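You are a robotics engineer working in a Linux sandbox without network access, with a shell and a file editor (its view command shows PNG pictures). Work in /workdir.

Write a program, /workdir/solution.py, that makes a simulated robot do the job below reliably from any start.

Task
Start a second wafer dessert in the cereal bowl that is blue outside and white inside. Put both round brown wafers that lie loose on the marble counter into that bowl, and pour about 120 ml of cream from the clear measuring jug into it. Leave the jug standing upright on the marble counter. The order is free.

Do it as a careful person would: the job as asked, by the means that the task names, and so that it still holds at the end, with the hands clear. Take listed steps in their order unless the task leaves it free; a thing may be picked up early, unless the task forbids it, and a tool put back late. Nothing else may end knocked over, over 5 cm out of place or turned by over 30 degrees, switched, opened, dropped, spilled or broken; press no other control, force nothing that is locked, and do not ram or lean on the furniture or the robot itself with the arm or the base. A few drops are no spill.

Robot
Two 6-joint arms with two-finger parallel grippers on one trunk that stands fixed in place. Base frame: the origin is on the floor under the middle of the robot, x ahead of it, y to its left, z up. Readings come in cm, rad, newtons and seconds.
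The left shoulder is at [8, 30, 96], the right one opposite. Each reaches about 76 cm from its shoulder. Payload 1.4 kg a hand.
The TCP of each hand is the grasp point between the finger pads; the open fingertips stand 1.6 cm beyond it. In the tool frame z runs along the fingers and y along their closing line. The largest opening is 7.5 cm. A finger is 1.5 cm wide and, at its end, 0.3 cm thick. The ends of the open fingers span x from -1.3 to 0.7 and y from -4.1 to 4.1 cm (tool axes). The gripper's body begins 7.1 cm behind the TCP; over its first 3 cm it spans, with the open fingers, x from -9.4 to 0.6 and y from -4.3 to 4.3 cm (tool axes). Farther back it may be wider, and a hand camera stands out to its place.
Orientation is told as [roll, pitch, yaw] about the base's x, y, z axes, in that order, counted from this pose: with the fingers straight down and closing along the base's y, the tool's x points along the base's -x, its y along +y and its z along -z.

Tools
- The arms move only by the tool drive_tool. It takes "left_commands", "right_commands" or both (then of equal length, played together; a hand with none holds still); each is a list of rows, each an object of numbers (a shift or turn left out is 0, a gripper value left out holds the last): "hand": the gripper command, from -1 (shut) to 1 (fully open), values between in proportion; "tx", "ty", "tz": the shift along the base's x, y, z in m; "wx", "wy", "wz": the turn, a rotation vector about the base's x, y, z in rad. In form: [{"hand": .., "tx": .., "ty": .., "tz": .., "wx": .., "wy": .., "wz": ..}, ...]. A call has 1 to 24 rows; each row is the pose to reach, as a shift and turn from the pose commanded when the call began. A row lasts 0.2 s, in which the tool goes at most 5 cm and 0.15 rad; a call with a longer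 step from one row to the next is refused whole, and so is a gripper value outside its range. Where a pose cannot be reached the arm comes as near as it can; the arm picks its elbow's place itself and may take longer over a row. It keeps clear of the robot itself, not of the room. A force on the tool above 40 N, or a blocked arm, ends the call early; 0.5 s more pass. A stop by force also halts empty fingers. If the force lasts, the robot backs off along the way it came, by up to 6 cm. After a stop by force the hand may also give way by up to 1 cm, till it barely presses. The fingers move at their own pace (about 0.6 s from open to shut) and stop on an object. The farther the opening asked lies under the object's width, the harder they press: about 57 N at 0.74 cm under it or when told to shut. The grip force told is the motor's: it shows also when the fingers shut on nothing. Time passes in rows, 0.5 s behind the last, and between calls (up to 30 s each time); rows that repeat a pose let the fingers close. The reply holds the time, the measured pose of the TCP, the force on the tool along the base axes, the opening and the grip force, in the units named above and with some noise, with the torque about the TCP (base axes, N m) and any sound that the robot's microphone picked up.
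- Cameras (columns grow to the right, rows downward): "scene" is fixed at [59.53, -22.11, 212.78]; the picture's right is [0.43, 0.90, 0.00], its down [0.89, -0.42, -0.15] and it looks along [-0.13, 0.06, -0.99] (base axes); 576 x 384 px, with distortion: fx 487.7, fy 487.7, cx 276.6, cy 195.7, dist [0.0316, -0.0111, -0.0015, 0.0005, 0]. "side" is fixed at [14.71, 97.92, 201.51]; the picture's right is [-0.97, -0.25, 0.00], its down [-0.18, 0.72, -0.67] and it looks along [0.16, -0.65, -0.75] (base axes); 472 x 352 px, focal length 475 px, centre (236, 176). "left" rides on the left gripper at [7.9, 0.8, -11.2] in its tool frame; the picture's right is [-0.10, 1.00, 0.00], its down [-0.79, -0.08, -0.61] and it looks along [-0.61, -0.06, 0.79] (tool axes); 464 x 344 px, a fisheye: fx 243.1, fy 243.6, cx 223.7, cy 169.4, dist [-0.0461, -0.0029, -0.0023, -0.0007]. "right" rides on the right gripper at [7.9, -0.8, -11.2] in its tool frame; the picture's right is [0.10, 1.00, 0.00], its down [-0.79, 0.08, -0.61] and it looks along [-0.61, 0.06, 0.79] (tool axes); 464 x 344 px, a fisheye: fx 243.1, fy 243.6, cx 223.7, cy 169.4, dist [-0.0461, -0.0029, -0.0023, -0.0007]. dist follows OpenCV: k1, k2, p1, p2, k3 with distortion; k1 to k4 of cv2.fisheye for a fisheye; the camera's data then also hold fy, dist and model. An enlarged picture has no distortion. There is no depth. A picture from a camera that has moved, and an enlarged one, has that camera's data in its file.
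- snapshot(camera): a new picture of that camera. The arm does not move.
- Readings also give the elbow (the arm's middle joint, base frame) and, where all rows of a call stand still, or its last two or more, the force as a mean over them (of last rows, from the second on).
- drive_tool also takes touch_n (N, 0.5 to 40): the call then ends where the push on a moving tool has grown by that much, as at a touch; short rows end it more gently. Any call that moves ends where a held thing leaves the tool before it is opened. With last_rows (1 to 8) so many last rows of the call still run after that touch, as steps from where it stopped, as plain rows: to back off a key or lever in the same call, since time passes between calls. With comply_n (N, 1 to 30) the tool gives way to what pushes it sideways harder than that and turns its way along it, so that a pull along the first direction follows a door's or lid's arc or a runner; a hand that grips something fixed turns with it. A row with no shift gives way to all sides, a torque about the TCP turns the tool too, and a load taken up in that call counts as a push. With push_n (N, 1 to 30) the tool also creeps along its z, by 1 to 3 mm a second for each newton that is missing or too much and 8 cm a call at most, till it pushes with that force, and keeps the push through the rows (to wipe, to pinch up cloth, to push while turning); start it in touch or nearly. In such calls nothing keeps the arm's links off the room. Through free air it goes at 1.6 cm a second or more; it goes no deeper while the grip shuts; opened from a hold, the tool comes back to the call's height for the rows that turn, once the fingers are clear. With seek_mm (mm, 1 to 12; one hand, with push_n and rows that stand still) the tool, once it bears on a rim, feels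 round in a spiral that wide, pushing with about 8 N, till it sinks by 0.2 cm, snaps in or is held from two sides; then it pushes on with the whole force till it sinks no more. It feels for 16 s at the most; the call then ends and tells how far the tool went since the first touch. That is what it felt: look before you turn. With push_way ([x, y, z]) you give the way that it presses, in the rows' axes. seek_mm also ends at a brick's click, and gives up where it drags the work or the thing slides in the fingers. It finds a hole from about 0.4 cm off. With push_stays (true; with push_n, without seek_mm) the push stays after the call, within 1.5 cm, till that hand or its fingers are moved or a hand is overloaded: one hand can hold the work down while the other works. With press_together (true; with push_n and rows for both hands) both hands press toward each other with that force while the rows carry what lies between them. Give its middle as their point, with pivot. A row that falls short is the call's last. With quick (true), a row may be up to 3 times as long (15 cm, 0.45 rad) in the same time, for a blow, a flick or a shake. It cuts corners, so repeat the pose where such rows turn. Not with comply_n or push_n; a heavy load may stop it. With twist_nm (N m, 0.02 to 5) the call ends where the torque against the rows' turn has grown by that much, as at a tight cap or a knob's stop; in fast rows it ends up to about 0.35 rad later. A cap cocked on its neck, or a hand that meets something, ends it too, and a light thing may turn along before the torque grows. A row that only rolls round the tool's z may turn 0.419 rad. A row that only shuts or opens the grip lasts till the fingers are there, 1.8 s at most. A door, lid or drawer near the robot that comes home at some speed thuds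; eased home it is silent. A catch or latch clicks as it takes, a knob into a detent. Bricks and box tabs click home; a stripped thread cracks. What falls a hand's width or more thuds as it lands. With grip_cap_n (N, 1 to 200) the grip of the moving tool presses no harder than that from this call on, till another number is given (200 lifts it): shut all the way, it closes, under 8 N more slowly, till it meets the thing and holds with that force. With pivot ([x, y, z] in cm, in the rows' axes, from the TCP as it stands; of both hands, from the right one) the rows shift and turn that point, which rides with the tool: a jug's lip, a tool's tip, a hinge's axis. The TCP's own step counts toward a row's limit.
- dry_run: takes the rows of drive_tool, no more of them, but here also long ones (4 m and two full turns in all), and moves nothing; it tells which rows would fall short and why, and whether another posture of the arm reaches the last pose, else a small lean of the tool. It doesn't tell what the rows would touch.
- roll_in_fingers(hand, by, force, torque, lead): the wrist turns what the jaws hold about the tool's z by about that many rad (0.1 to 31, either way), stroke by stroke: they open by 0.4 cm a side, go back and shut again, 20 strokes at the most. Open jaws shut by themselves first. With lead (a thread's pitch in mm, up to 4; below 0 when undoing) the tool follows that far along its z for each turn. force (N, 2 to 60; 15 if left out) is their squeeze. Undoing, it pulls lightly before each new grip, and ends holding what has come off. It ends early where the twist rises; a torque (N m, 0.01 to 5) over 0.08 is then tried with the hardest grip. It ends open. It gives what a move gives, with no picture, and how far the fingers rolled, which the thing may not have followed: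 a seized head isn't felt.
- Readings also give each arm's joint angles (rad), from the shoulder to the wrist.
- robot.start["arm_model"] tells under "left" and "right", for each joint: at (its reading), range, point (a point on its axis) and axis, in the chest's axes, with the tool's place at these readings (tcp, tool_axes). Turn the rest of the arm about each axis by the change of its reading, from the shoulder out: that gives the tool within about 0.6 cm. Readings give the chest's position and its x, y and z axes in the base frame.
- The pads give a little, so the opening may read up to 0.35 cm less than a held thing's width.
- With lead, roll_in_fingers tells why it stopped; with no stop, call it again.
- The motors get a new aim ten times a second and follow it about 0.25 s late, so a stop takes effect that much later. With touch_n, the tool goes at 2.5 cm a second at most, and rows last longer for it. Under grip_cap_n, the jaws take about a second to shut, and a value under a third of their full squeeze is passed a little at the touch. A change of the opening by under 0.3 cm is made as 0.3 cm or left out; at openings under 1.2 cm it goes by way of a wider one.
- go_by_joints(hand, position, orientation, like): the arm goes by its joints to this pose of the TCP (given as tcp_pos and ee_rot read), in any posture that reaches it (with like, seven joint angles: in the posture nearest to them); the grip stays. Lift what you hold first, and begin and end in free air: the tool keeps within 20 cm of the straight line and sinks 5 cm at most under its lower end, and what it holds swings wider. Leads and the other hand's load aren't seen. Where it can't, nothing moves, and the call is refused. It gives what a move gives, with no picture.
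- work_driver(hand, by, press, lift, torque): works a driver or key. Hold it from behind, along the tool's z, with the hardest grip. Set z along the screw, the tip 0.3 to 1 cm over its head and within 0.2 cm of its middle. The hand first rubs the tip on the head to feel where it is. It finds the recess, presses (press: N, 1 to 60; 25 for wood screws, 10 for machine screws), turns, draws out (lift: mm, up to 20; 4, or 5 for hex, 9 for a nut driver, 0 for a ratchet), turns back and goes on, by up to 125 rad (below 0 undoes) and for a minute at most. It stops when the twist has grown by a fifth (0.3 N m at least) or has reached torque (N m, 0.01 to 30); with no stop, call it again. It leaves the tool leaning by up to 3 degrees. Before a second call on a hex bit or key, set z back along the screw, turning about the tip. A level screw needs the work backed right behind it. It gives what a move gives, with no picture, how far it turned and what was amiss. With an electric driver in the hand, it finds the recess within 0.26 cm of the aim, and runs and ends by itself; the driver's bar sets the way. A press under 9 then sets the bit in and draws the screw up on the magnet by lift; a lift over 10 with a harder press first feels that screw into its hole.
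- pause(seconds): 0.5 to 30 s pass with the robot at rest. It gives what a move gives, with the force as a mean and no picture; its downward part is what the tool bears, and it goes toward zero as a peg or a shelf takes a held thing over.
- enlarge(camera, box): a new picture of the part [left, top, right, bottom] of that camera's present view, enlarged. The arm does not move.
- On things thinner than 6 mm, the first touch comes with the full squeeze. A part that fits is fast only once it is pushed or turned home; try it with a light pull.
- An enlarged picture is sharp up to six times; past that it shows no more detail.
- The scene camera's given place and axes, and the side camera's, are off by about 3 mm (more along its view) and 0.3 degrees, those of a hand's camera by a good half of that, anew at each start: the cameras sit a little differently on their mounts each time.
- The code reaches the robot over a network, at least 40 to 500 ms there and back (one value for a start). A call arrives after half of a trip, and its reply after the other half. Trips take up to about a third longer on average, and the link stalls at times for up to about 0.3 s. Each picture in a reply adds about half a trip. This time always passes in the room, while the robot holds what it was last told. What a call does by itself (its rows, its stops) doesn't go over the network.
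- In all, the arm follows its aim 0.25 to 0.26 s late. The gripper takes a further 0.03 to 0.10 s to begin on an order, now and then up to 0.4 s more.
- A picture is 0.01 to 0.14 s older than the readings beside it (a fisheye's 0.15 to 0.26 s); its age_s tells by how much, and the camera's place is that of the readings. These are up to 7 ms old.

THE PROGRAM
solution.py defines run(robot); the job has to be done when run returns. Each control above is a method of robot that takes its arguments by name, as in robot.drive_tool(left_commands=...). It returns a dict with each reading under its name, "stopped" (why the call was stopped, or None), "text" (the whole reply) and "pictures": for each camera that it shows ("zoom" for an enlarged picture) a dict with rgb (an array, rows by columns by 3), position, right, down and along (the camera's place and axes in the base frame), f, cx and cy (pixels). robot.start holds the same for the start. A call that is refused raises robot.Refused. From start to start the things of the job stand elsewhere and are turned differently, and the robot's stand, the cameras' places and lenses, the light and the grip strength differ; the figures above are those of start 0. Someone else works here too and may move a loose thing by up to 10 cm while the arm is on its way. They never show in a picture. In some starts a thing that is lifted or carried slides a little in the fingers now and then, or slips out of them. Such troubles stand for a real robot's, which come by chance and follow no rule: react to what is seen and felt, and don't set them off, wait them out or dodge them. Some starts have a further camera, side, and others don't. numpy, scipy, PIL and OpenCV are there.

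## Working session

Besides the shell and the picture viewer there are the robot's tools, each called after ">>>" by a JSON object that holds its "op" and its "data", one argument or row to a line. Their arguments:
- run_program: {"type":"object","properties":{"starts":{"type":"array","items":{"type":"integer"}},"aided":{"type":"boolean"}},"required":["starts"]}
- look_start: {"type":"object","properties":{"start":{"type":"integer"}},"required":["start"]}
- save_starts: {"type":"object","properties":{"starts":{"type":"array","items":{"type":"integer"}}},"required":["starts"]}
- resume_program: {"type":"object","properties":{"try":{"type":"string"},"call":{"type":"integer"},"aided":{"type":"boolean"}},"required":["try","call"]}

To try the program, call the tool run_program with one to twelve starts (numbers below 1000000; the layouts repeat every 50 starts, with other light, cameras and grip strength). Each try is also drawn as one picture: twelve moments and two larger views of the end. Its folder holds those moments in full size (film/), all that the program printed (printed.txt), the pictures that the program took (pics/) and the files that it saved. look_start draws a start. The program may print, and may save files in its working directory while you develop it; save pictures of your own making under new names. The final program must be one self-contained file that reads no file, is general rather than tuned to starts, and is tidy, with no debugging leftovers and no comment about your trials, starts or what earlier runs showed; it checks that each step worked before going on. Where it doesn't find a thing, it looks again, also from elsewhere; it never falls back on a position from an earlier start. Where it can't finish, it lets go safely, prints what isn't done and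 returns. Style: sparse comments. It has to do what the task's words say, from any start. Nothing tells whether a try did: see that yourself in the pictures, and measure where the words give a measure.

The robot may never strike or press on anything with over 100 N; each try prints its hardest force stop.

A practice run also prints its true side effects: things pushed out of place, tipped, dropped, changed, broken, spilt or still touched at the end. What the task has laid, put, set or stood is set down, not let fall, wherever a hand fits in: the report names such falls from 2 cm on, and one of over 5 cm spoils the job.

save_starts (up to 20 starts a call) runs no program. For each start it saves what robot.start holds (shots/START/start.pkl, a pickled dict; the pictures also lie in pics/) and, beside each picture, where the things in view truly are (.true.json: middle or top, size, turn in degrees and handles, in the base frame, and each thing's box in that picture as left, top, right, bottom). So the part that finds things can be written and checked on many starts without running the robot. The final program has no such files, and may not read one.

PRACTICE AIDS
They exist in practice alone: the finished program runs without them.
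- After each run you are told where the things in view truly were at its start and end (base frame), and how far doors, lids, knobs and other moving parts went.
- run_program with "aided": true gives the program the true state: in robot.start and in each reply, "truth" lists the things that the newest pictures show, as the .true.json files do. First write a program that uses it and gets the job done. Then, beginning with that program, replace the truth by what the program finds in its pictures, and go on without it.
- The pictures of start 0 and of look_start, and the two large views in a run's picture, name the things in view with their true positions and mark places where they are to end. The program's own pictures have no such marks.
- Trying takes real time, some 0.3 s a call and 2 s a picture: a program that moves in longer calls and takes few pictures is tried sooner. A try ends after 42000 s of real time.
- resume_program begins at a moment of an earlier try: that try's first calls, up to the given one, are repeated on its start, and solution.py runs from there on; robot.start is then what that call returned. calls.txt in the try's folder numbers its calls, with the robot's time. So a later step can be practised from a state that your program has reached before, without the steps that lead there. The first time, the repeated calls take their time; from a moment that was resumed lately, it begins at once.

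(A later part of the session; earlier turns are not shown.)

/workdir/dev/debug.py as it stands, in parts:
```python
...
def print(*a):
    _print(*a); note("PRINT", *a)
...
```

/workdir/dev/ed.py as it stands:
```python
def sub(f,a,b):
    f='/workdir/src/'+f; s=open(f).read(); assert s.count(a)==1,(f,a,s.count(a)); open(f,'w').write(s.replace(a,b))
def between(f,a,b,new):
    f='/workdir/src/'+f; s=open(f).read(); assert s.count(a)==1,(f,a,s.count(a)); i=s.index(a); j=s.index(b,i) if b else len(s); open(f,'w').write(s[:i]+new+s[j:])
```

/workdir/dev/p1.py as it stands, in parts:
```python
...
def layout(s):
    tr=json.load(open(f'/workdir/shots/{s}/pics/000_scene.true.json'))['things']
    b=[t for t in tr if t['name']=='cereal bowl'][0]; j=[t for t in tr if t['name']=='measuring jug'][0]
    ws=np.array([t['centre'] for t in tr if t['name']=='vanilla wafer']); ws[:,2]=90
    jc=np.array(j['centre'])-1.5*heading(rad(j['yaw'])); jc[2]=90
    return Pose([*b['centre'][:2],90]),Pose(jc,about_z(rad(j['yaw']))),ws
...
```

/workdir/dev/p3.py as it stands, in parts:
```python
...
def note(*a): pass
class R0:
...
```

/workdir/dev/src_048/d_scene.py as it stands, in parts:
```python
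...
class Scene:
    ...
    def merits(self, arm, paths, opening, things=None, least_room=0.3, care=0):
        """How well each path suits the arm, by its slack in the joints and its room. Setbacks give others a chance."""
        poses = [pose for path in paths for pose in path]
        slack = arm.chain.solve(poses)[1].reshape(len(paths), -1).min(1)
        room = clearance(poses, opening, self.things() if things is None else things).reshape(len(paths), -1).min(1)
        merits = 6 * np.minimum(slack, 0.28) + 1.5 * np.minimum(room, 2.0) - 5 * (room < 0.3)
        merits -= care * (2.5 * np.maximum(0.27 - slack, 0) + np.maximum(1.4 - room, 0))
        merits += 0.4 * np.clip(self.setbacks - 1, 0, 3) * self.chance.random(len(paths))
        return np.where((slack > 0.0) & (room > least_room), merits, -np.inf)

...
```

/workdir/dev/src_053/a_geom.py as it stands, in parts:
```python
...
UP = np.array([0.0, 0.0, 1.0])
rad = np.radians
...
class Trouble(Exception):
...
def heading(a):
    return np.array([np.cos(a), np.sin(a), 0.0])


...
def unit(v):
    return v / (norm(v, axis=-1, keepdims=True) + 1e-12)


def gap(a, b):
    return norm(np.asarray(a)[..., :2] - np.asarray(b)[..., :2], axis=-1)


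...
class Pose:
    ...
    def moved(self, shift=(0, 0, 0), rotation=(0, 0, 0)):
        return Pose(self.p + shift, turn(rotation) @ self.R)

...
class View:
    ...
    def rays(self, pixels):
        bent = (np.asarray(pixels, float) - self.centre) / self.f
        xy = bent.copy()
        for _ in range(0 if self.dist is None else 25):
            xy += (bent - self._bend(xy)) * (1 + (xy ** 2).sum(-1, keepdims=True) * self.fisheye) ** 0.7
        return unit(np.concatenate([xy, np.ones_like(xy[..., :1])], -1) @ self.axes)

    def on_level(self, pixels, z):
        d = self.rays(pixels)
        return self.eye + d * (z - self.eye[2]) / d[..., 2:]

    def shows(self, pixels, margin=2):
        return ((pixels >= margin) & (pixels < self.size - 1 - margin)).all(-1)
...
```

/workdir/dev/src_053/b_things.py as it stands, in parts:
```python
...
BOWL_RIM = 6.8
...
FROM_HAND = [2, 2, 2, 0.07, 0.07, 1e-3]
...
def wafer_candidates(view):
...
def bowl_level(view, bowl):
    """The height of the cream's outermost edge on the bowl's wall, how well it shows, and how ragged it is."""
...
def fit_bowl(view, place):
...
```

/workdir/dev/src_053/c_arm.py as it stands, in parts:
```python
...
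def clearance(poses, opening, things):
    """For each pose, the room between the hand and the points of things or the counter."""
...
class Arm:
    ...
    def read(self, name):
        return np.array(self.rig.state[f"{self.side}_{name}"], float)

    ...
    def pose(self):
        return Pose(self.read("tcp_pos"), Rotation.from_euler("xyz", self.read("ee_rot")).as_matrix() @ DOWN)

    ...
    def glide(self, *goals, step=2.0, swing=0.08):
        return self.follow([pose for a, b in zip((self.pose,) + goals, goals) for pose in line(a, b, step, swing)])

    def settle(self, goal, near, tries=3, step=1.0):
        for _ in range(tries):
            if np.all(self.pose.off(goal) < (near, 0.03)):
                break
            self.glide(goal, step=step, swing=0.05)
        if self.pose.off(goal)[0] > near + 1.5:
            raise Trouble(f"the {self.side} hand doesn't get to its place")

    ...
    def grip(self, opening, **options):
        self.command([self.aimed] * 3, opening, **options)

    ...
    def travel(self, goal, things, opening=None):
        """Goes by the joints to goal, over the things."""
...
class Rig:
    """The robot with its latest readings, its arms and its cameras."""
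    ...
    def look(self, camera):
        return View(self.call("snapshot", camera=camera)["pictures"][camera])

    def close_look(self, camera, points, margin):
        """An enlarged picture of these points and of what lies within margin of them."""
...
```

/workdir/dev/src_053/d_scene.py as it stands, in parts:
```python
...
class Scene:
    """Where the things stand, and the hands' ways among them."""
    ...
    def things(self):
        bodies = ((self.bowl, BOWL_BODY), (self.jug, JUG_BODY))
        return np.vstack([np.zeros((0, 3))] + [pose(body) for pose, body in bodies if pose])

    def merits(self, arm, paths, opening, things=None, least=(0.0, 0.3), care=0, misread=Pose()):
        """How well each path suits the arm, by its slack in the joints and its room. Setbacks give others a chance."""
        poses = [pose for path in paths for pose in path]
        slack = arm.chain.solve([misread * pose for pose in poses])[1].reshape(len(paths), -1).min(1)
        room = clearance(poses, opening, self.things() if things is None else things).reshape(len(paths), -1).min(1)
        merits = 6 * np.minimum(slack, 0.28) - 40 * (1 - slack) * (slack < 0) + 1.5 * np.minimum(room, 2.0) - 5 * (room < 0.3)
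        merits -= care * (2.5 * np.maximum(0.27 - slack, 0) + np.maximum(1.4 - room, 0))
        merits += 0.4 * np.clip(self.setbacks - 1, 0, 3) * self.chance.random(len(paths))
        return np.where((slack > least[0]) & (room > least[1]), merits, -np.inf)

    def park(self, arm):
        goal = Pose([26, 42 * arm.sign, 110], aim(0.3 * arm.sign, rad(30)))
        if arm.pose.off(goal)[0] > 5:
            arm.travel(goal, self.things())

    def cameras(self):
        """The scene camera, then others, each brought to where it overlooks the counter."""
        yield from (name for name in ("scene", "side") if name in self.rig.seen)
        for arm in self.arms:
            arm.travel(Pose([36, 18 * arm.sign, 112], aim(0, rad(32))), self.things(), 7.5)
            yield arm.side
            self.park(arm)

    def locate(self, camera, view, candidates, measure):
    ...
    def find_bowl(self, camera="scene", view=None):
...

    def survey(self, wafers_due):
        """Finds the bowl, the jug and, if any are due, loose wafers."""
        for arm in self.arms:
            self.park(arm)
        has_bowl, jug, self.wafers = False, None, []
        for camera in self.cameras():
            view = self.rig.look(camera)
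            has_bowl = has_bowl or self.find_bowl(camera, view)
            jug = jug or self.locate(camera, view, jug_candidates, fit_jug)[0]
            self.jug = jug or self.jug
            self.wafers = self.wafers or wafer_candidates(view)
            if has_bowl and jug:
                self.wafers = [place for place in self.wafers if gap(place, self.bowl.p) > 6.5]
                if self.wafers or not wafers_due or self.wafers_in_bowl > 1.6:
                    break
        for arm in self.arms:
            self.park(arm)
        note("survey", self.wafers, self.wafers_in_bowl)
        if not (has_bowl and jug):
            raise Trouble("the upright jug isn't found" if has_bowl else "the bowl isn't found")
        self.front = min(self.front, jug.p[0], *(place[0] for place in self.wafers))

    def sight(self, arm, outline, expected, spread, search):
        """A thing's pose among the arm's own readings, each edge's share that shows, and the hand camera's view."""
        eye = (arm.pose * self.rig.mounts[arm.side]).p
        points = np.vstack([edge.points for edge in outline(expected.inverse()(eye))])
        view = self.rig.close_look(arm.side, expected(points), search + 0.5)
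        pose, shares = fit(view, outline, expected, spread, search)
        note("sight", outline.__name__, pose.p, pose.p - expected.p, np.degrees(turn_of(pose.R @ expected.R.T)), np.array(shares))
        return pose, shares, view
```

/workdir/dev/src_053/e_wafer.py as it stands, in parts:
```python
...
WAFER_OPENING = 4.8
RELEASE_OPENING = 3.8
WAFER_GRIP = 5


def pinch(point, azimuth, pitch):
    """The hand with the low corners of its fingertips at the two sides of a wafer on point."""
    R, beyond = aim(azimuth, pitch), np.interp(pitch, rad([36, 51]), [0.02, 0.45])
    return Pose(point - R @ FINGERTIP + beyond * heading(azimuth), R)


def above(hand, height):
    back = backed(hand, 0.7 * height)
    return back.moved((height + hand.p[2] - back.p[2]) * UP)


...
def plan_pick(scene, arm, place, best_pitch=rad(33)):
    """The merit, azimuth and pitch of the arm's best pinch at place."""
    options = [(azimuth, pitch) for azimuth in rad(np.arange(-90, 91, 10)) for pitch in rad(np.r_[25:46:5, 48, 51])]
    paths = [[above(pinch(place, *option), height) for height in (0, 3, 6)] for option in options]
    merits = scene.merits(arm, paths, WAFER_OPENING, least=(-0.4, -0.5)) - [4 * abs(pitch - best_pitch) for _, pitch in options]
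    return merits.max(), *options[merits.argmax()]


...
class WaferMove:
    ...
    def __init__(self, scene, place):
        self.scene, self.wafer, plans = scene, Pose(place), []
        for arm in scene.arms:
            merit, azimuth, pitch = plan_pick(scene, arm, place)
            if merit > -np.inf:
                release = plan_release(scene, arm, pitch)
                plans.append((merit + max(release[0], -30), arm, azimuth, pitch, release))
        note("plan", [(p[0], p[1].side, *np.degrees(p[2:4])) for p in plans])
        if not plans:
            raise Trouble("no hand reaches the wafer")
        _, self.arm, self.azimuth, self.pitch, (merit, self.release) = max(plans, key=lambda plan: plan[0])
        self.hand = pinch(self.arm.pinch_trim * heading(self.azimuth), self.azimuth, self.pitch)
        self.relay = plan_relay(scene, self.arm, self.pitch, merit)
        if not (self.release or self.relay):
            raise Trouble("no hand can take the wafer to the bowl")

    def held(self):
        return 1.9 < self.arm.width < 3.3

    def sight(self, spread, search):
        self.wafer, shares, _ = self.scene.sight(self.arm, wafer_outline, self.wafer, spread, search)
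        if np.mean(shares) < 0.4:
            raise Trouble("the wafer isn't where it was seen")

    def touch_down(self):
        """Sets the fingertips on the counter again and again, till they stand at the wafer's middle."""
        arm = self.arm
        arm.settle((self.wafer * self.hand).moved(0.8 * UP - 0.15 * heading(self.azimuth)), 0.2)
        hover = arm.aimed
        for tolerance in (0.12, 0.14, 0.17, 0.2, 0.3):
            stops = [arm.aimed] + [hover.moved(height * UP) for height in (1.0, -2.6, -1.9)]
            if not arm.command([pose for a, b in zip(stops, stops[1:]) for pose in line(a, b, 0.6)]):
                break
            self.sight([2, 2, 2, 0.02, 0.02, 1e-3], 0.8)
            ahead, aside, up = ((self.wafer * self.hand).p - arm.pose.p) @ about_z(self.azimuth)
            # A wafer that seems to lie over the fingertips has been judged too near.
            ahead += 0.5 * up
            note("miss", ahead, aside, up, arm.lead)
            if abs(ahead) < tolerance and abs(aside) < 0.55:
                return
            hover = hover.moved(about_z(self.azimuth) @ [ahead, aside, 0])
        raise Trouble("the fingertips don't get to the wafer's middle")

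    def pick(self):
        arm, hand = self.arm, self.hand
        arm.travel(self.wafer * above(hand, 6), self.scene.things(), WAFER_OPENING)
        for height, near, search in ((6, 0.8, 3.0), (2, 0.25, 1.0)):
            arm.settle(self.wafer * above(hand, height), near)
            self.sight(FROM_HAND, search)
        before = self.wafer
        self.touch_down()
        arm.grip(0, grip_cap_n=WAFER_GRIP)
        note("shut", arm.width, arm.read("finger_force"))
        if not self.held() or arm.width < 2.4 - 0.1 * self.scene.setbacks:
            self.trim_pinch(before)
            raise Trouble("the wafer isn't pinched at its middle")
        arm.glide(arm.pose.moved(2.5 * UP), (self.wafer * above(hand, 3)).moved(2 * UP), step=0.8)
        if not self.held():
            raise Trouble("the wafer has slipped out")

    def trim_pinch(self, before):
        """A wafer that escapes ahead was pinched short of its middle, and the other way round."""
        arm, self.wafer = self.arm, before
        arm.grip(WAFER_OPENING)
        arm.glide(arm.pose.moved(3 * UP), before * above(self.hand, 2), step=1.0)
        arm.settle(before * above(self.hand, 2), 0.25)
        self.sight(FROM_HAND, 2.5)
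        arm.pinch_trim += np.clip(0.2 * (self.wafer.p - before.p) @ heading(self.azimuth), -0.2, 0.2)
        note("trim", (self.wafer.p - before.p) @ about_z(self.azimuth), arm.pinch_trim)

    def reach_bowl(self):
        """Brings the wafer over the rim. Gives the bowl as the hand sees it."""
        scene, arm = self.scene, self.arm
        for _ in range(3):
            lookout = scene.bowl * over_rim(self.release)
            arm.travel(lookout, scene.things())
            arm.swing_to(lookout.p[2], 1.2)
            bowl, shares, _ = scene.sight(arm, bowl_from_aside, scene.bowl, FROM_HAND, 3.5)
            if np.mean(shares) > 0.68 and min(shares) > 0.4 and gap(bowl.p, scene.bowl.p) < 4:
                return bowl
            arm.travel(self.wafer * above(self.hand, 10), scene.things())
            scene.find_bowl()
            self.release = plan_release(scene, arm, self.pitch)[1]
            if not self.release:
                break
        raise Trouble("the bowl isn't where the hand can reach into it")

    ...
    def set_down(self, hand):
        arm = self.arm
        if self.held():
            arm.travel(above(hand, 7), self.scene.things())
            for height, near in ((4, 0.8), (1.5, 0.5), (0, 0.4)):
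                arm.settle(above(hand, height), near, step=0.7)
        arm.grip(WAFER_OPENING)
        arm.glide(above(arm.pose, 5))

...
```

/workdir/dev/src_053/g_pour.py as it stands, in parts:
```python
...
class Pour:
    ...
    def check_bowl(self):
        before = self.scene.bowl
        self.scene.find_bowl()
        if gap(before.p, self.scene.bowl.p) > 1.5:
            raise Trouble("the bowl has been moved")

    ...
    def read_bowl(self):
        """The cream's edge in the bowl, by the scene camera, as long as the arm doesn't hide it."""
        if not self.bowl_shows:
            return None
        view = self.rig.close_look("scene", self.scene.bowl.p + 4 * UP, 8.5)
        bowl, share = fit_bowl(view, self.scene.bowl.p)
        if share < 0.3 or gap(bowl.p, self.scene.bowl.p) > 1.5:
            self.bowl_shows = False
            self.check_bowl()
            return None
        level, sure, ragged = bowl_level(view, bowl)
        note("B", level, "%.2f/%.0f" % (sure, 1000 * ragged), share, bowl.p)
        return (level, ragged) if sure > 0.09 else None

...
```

```bash
cd /workdir/dev; cat > e_tmp.py <<'EOF'
from ed import *
between('d_scene.py','''    def survey(self''','''    def sight(self''','''    def bowl_at_its_place(self):
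        """The bowl and the scene camera's view of it, or None where it is gone or hidden."""
        view = self.rig.close_look("scene", self.bowl.p + 4 * UP, 8.5)
        bowl, share = fit_bowl(view, self.bowl.p)
        note("place", bowl.p, share)
        if share > 0.3 and gap(bowl.p, self.bowl.p) < 1.5:
            return view, bowl

    def loose_wafers(self, seen):
        """Those of the seen ones that lie outside the bowl, and those that the bowl has come to hide."""
        seen = [place for place in seen if gap(place, self.bowl.p) > 6.5]
        hidden = [place for place in self.wafers if gap(place, self.bowl.p) < 11]
        return seen + [place for place in hidden if all(gap(place, other) > 3 for other in seen)]

    def survey(self, wafers_due):
        """Finds the bowl, the jug and, if any are due, loose wafers."""
        for arm in self.arms:
            self.park(arm)
        has_bowl, jug, seen = False, None, []
        for camera in self.cameras():
            view = self.rig.look(camera)
            has_bowl = has_bowl or self.find_bowl(camera, view)
            jug = jug or self.locate(camera, view, jug_candidates, fit_jug)[0]
            self.jug = jug or self.jug
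            seen = seen or wafer_candidates(view)
            if has_bowl and jug:
                self.wafers = seen = self.loose_wafers(seen)
                if seen or not wafers_due or self.wafers_in_bowl > 1.6:
                    break
        for arm in self.arms:
            self.park(arm)
        note("survey", self.wafers, self.wafers_in_bowl)
        if not (has_bowl and jug):
            raise Trouble("the upright jug isn't found" if has_bowl else "the bowl isn't found")
        self.front = min(self.front, jug.p[0], *(place[0] for place in self.wafers))

''')
sub('d_scene.py','''        """The bowl and the scene camera's view of it, or None where it is gone or hidden."""''','''        """The scene camera's view and the bowl in it, or None where the bowl is gone or hidden."""''')
sub('g_pour.py','''        view = self.rig.close_look("scene", self.scene.bowl.p + 4 * UP, 8.5)
        bowl, share = fit_bowl(view, self.scene.bowl.p)
        if share < 0.3 or gap(bowl.p, self.scene.bowl.p) > 1.5:
            self.bowl_shows = False
            self.check_bowl()
            return None
        level, sure, ragged = bowl_level(view, bowl)
        note("B", level, "%.2f/%.0f" % (sure, 1000 * ragged), share, bowl.p)
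''','''        found = self.scene.bowl_at_its_place()
        if not found:
            self.bowl_shows = False
            self.check_bowl()
            return None
        level, sure, ragged = bowl_level(*found)
        note("B", level, "%.2f/%.0f" % (sure, 1000 * ragged))
''')
sub('d_scene.py','''        merits = 6 * np.minimum(slack, 0.28) - 40 * (1 - slack) * (slack < 0) + 1.5 * np.minimum(room, 2.0) - 5 * (room < 0.3)
''','''        merits = 6 * np.minimum(slack, 0.28) + 1.5 * np.minimum(room, 2.0)
        merits -= 40 * (1 - slack) * (slack < 0) + (5 + 12 * (0.3 - room)) * (room < 0.3)
''')
sub('e_wafer.py','''WAFER_GRIP = 5
''','''WAFER_GRIP = 5
HOVER = BOWL_RIM + 3
''')
sub('e_wafer.py','''for height in (0, 3, 6)]''','''for height in (0, 3, 6, HOVER)]''')
sub('e_wafer.py','''least=(-0.4, -0.5)) -''','''least=(-0.4, -1.5)) -''')
sub('e_wafer.py','''        self.scene, self.wafer, plans = scene, Pose(place), []''','''        self.scene, self.place, self.wafer, plans = scene, place, Pose(place), []''')
between('e_wafer.py','''    def sight(self, spread''','''    def touch_down''','''    def forget_place(self):
        self.scene.wafers = [place for place in self.scene.wafers if place is not self.place]

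    def sight(self, spread, search):
        self.wafer, shares, _ = self.scene.sight(self.arm, wafer_outline, self.wafer, spread, search)
        if np.mean(shares) < 0.4:
            self.forget_place()
            raise Trouble("the wafer isn't where it was seen")

''')
between('e_wafer.py','''    def pick(self):''','''    def trim_pinch''','''    def pick(self):
        scene, arm, hand = self.scene, self.arm, self.hand
        arm.travel(self.wafer * above(hand, HOVER), scene.things(), WAFER_OPENING)
        for height, near, search in ((HOVER, 1.0, 3.5), (5, 0.8, 1.5), (2, 0.25, 1.0)):
            arm.settle(self.wafer * above(hand, height), near)
            self.sight(FROM_HAND, search)
            if height == HOVER and not (scene.setbacks or scene.bowl_at_its_place()):
                raise Trouble("the bowl doesn't show at its place")
        before = self.wafer
        self.touch_down()
        arm.grip(0, grip_cap_n=WAFER_GRIP)
        note("shut", arm.width, arm.read("finger_force"))
        if not self.held() or arm.width < 2.4 - 0.1 * scene.setbacks:
            self.trim_pinch(before)
            raise Trouble("the wafer isn't pinched at its middle")
        from_bowl = unit(self.place - scene.bowl.p) * max(0, 10 - gap(self.place, scene.bowl.p))
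        lifted = arm.pose.moved(2.5 * UP)
        arm.glide(lifted, lifted.moved(from_bowl), (self.wafer * above(hand, 3)).moved(2 * UP + from_bowl), step=0.8)
        if not self.held():
            raise Trouble("the wafer has slipped out")
        self.forget_place()

''')
sub('e_wafer.py','''arm.travel(self.wafer * above(self.hand, 10), scene.things())''','''arm.travel(self.wafer * above(self.hand, HOVER), scene.things())''')
sub('e_wafer.py','''arm.travel(above(hand, 7), self.scene.things())''','''arm.travel(above(hand, HOVER), self.scene.things())''')
sub('a_geom.py','''    def on_level(self, pixels, z):
        d = self.rays(pixels)
        return self.eye + d * (z - self.eye[2]) / d[..., 2:]

''','')
EOF
python3 e_tmp.py; cat > p16.py <<'EOF'
from p3 import *
for s,b in ((14,(56.5,3.2)),(2,(44,8)),(0,(55,10))):
  j=Scene(Rig(R0(s))); j.bowl,j.jug,ws=layout(s); j.bowl=Pose([*b,90]); print(s,b)
  for r in (5.2,6.2,7.5,9):
    o=f' r{r}: '
    for a in (60,90,130,180,230,260):
        w=j.bowl.p+r*heading(rad(a)); pl=[(*plan_pick(j,arm,w),arm) for arm in j.arms]; m,az,p,arm=max(pl,key=lambda x:x[0])
        rm=clearance([above(pinch(w,az,p),h) for h in (0,3,6)],4.8,j.things()).min()
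        o+=f'{a}:{arm.side[0]} m{m:.0f} az{np.degrees(az):.0f} p{np.degrees(p):.0f} rm{rm:.1f} | '
    print(o)
EOF
python3 p16.py
```

```text
14 (56.5, 3.2)
 r5.2: 60:l m-8 az-20 p35 rm-0.1 | 90:l m-8 az0 p40 rm-0.0 | 130:r m-8 az40 p40 rm-0.0 | 180:r m-9 az70 p40 rm-0.1 | 230:l m-8 az-50 p35 rm-0.1 | 260:l m-8 az-10 p40 rm-0.0 | 
 r6.2: 60:l m-5 az-20 p35 rm0.2 | 90:l m-4 az-20 p30 rm0.2 | 130:r m-5 az50 p40 rm0.2 | 180:l m-5 az-70 p30 rm0.2 | 230:l m-5 az-50 p35 rm0.2 | 260:l m-5 az-20 p40 rm0.2 | 
 r7.5: 60:l m2 az-20 p35 rm0.3 | 90:l m2 az10 p35 rm0.3 | 130:l m2 az-50 p48 rm0.8 | 180:l m2 az0 p48 rm0.8 | 230:l m2 az-60 p35 rm0.4 | 260:l m2 az-20 p40 rm0.3 | 
 r9: 60:l m-11 az0 p45 rm-0.2 | 90:l m2 az-70 p48 rm1.2 | 130:l m4 az-50 p45 rm1.9 | 180:l m4 az0 p45 rm1.9 | 230:r m4 az50 p45 rm1.9 | 260:r m2 az60 p48 rm1.2 | 
2 (44, 8)
 r5.2: 60:l m-8 az-20 p35 rm-0.1 | 90:l m-8 az10 p35 rm-0.1 | 130:r m-8 az50 p35 rm-0.1 | 180:r m-8 az90 p40 rm-0.0 | 230:l m-8 az-50 p35 rm-0.1 | 260:l m-8 az-20 p35 rm-0.1 | 
 r6.2: 60:l m-4 az-20 p30 rm0.2 | 90:l m-4 az10 p30 rm0.2 | 130:r m-4 az50 p30 rm0.2 | 180:l m-4 az-70 p30 rm0.2 | 230:l m-4 az-50 p30 rm0.2 | 260:l m-4 az-20 p30 rm0.2 | 
 r7.5: 60:l m2 az-10 p35 rm0.4 | 90:l m2 az20 p35 rm0.4 | 130:r m2 az60 p35 rm0.4 | 180:r m2 az90 p30 rm0.4 | 230:l m2 az-60 p35 rm0.4 | 260:l m2 az-30 p35 rm0.4 | 
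 r9: 60:l m0 az-80 p51 rm0.3 | 90:l m2 az-80 p45 rm1.4 | 130:l m4 az-50 p45 rm1.9 | 180:l m4 az0 p45 rm1.9 | 230:r m4 az50 p45 rm1.9 | 260:r m3 az80 p40 rm1.5 | 
0 (55, 10)
 r5.2: 60:l m-8 az-20 p35 rm-0.1 | 90:l m-8 az10 p35 rm-0.1 | 130:l m-9 az20 p40 rm-0.1 | 180:l m-9 az-70 p40 rm-0.1 | 230:l m-8 az-50 p35 rm-0.1 | 260:l m-8 az-20 p35 rm-0.1 | 
 r6.2: 60:l m-4 az-20 p30 rm0.2 | 90:l m-4 az10 p30 rm0.2 | 130:l m-4 az20 p30 rm0.2 | 180:l m-5 az-70 p30 rm0.2 | 230:l m-4 az-50 p30 rm0.2 | 260:l m-4 az-20 p30 rm0.2 | 
 r7.5: 60:l m2 az-10 p35 rm0.4 | 90:l m2 az20 p35 rm0.4 | 130:l m2 az-50 p48 rm0.8 | 180:l m2 az0 p48 rm0.8 | 230:l m2 az-60 p35 rm0.4 | 260:l m2 az-30 p35 rm0.4 | 
 r9: 60:l m-11 az-10 p35 rm-0.3 | 90:l m2 az-70 p48 rm1.2 | 130:l m4 az-50 p45 rm1.9 | 180:l m4 az0 p45 rm1.9 | 230:r m4 az50 p45 rm1.9 | 260:r m2 az60 p40 rm0.4 | 
```

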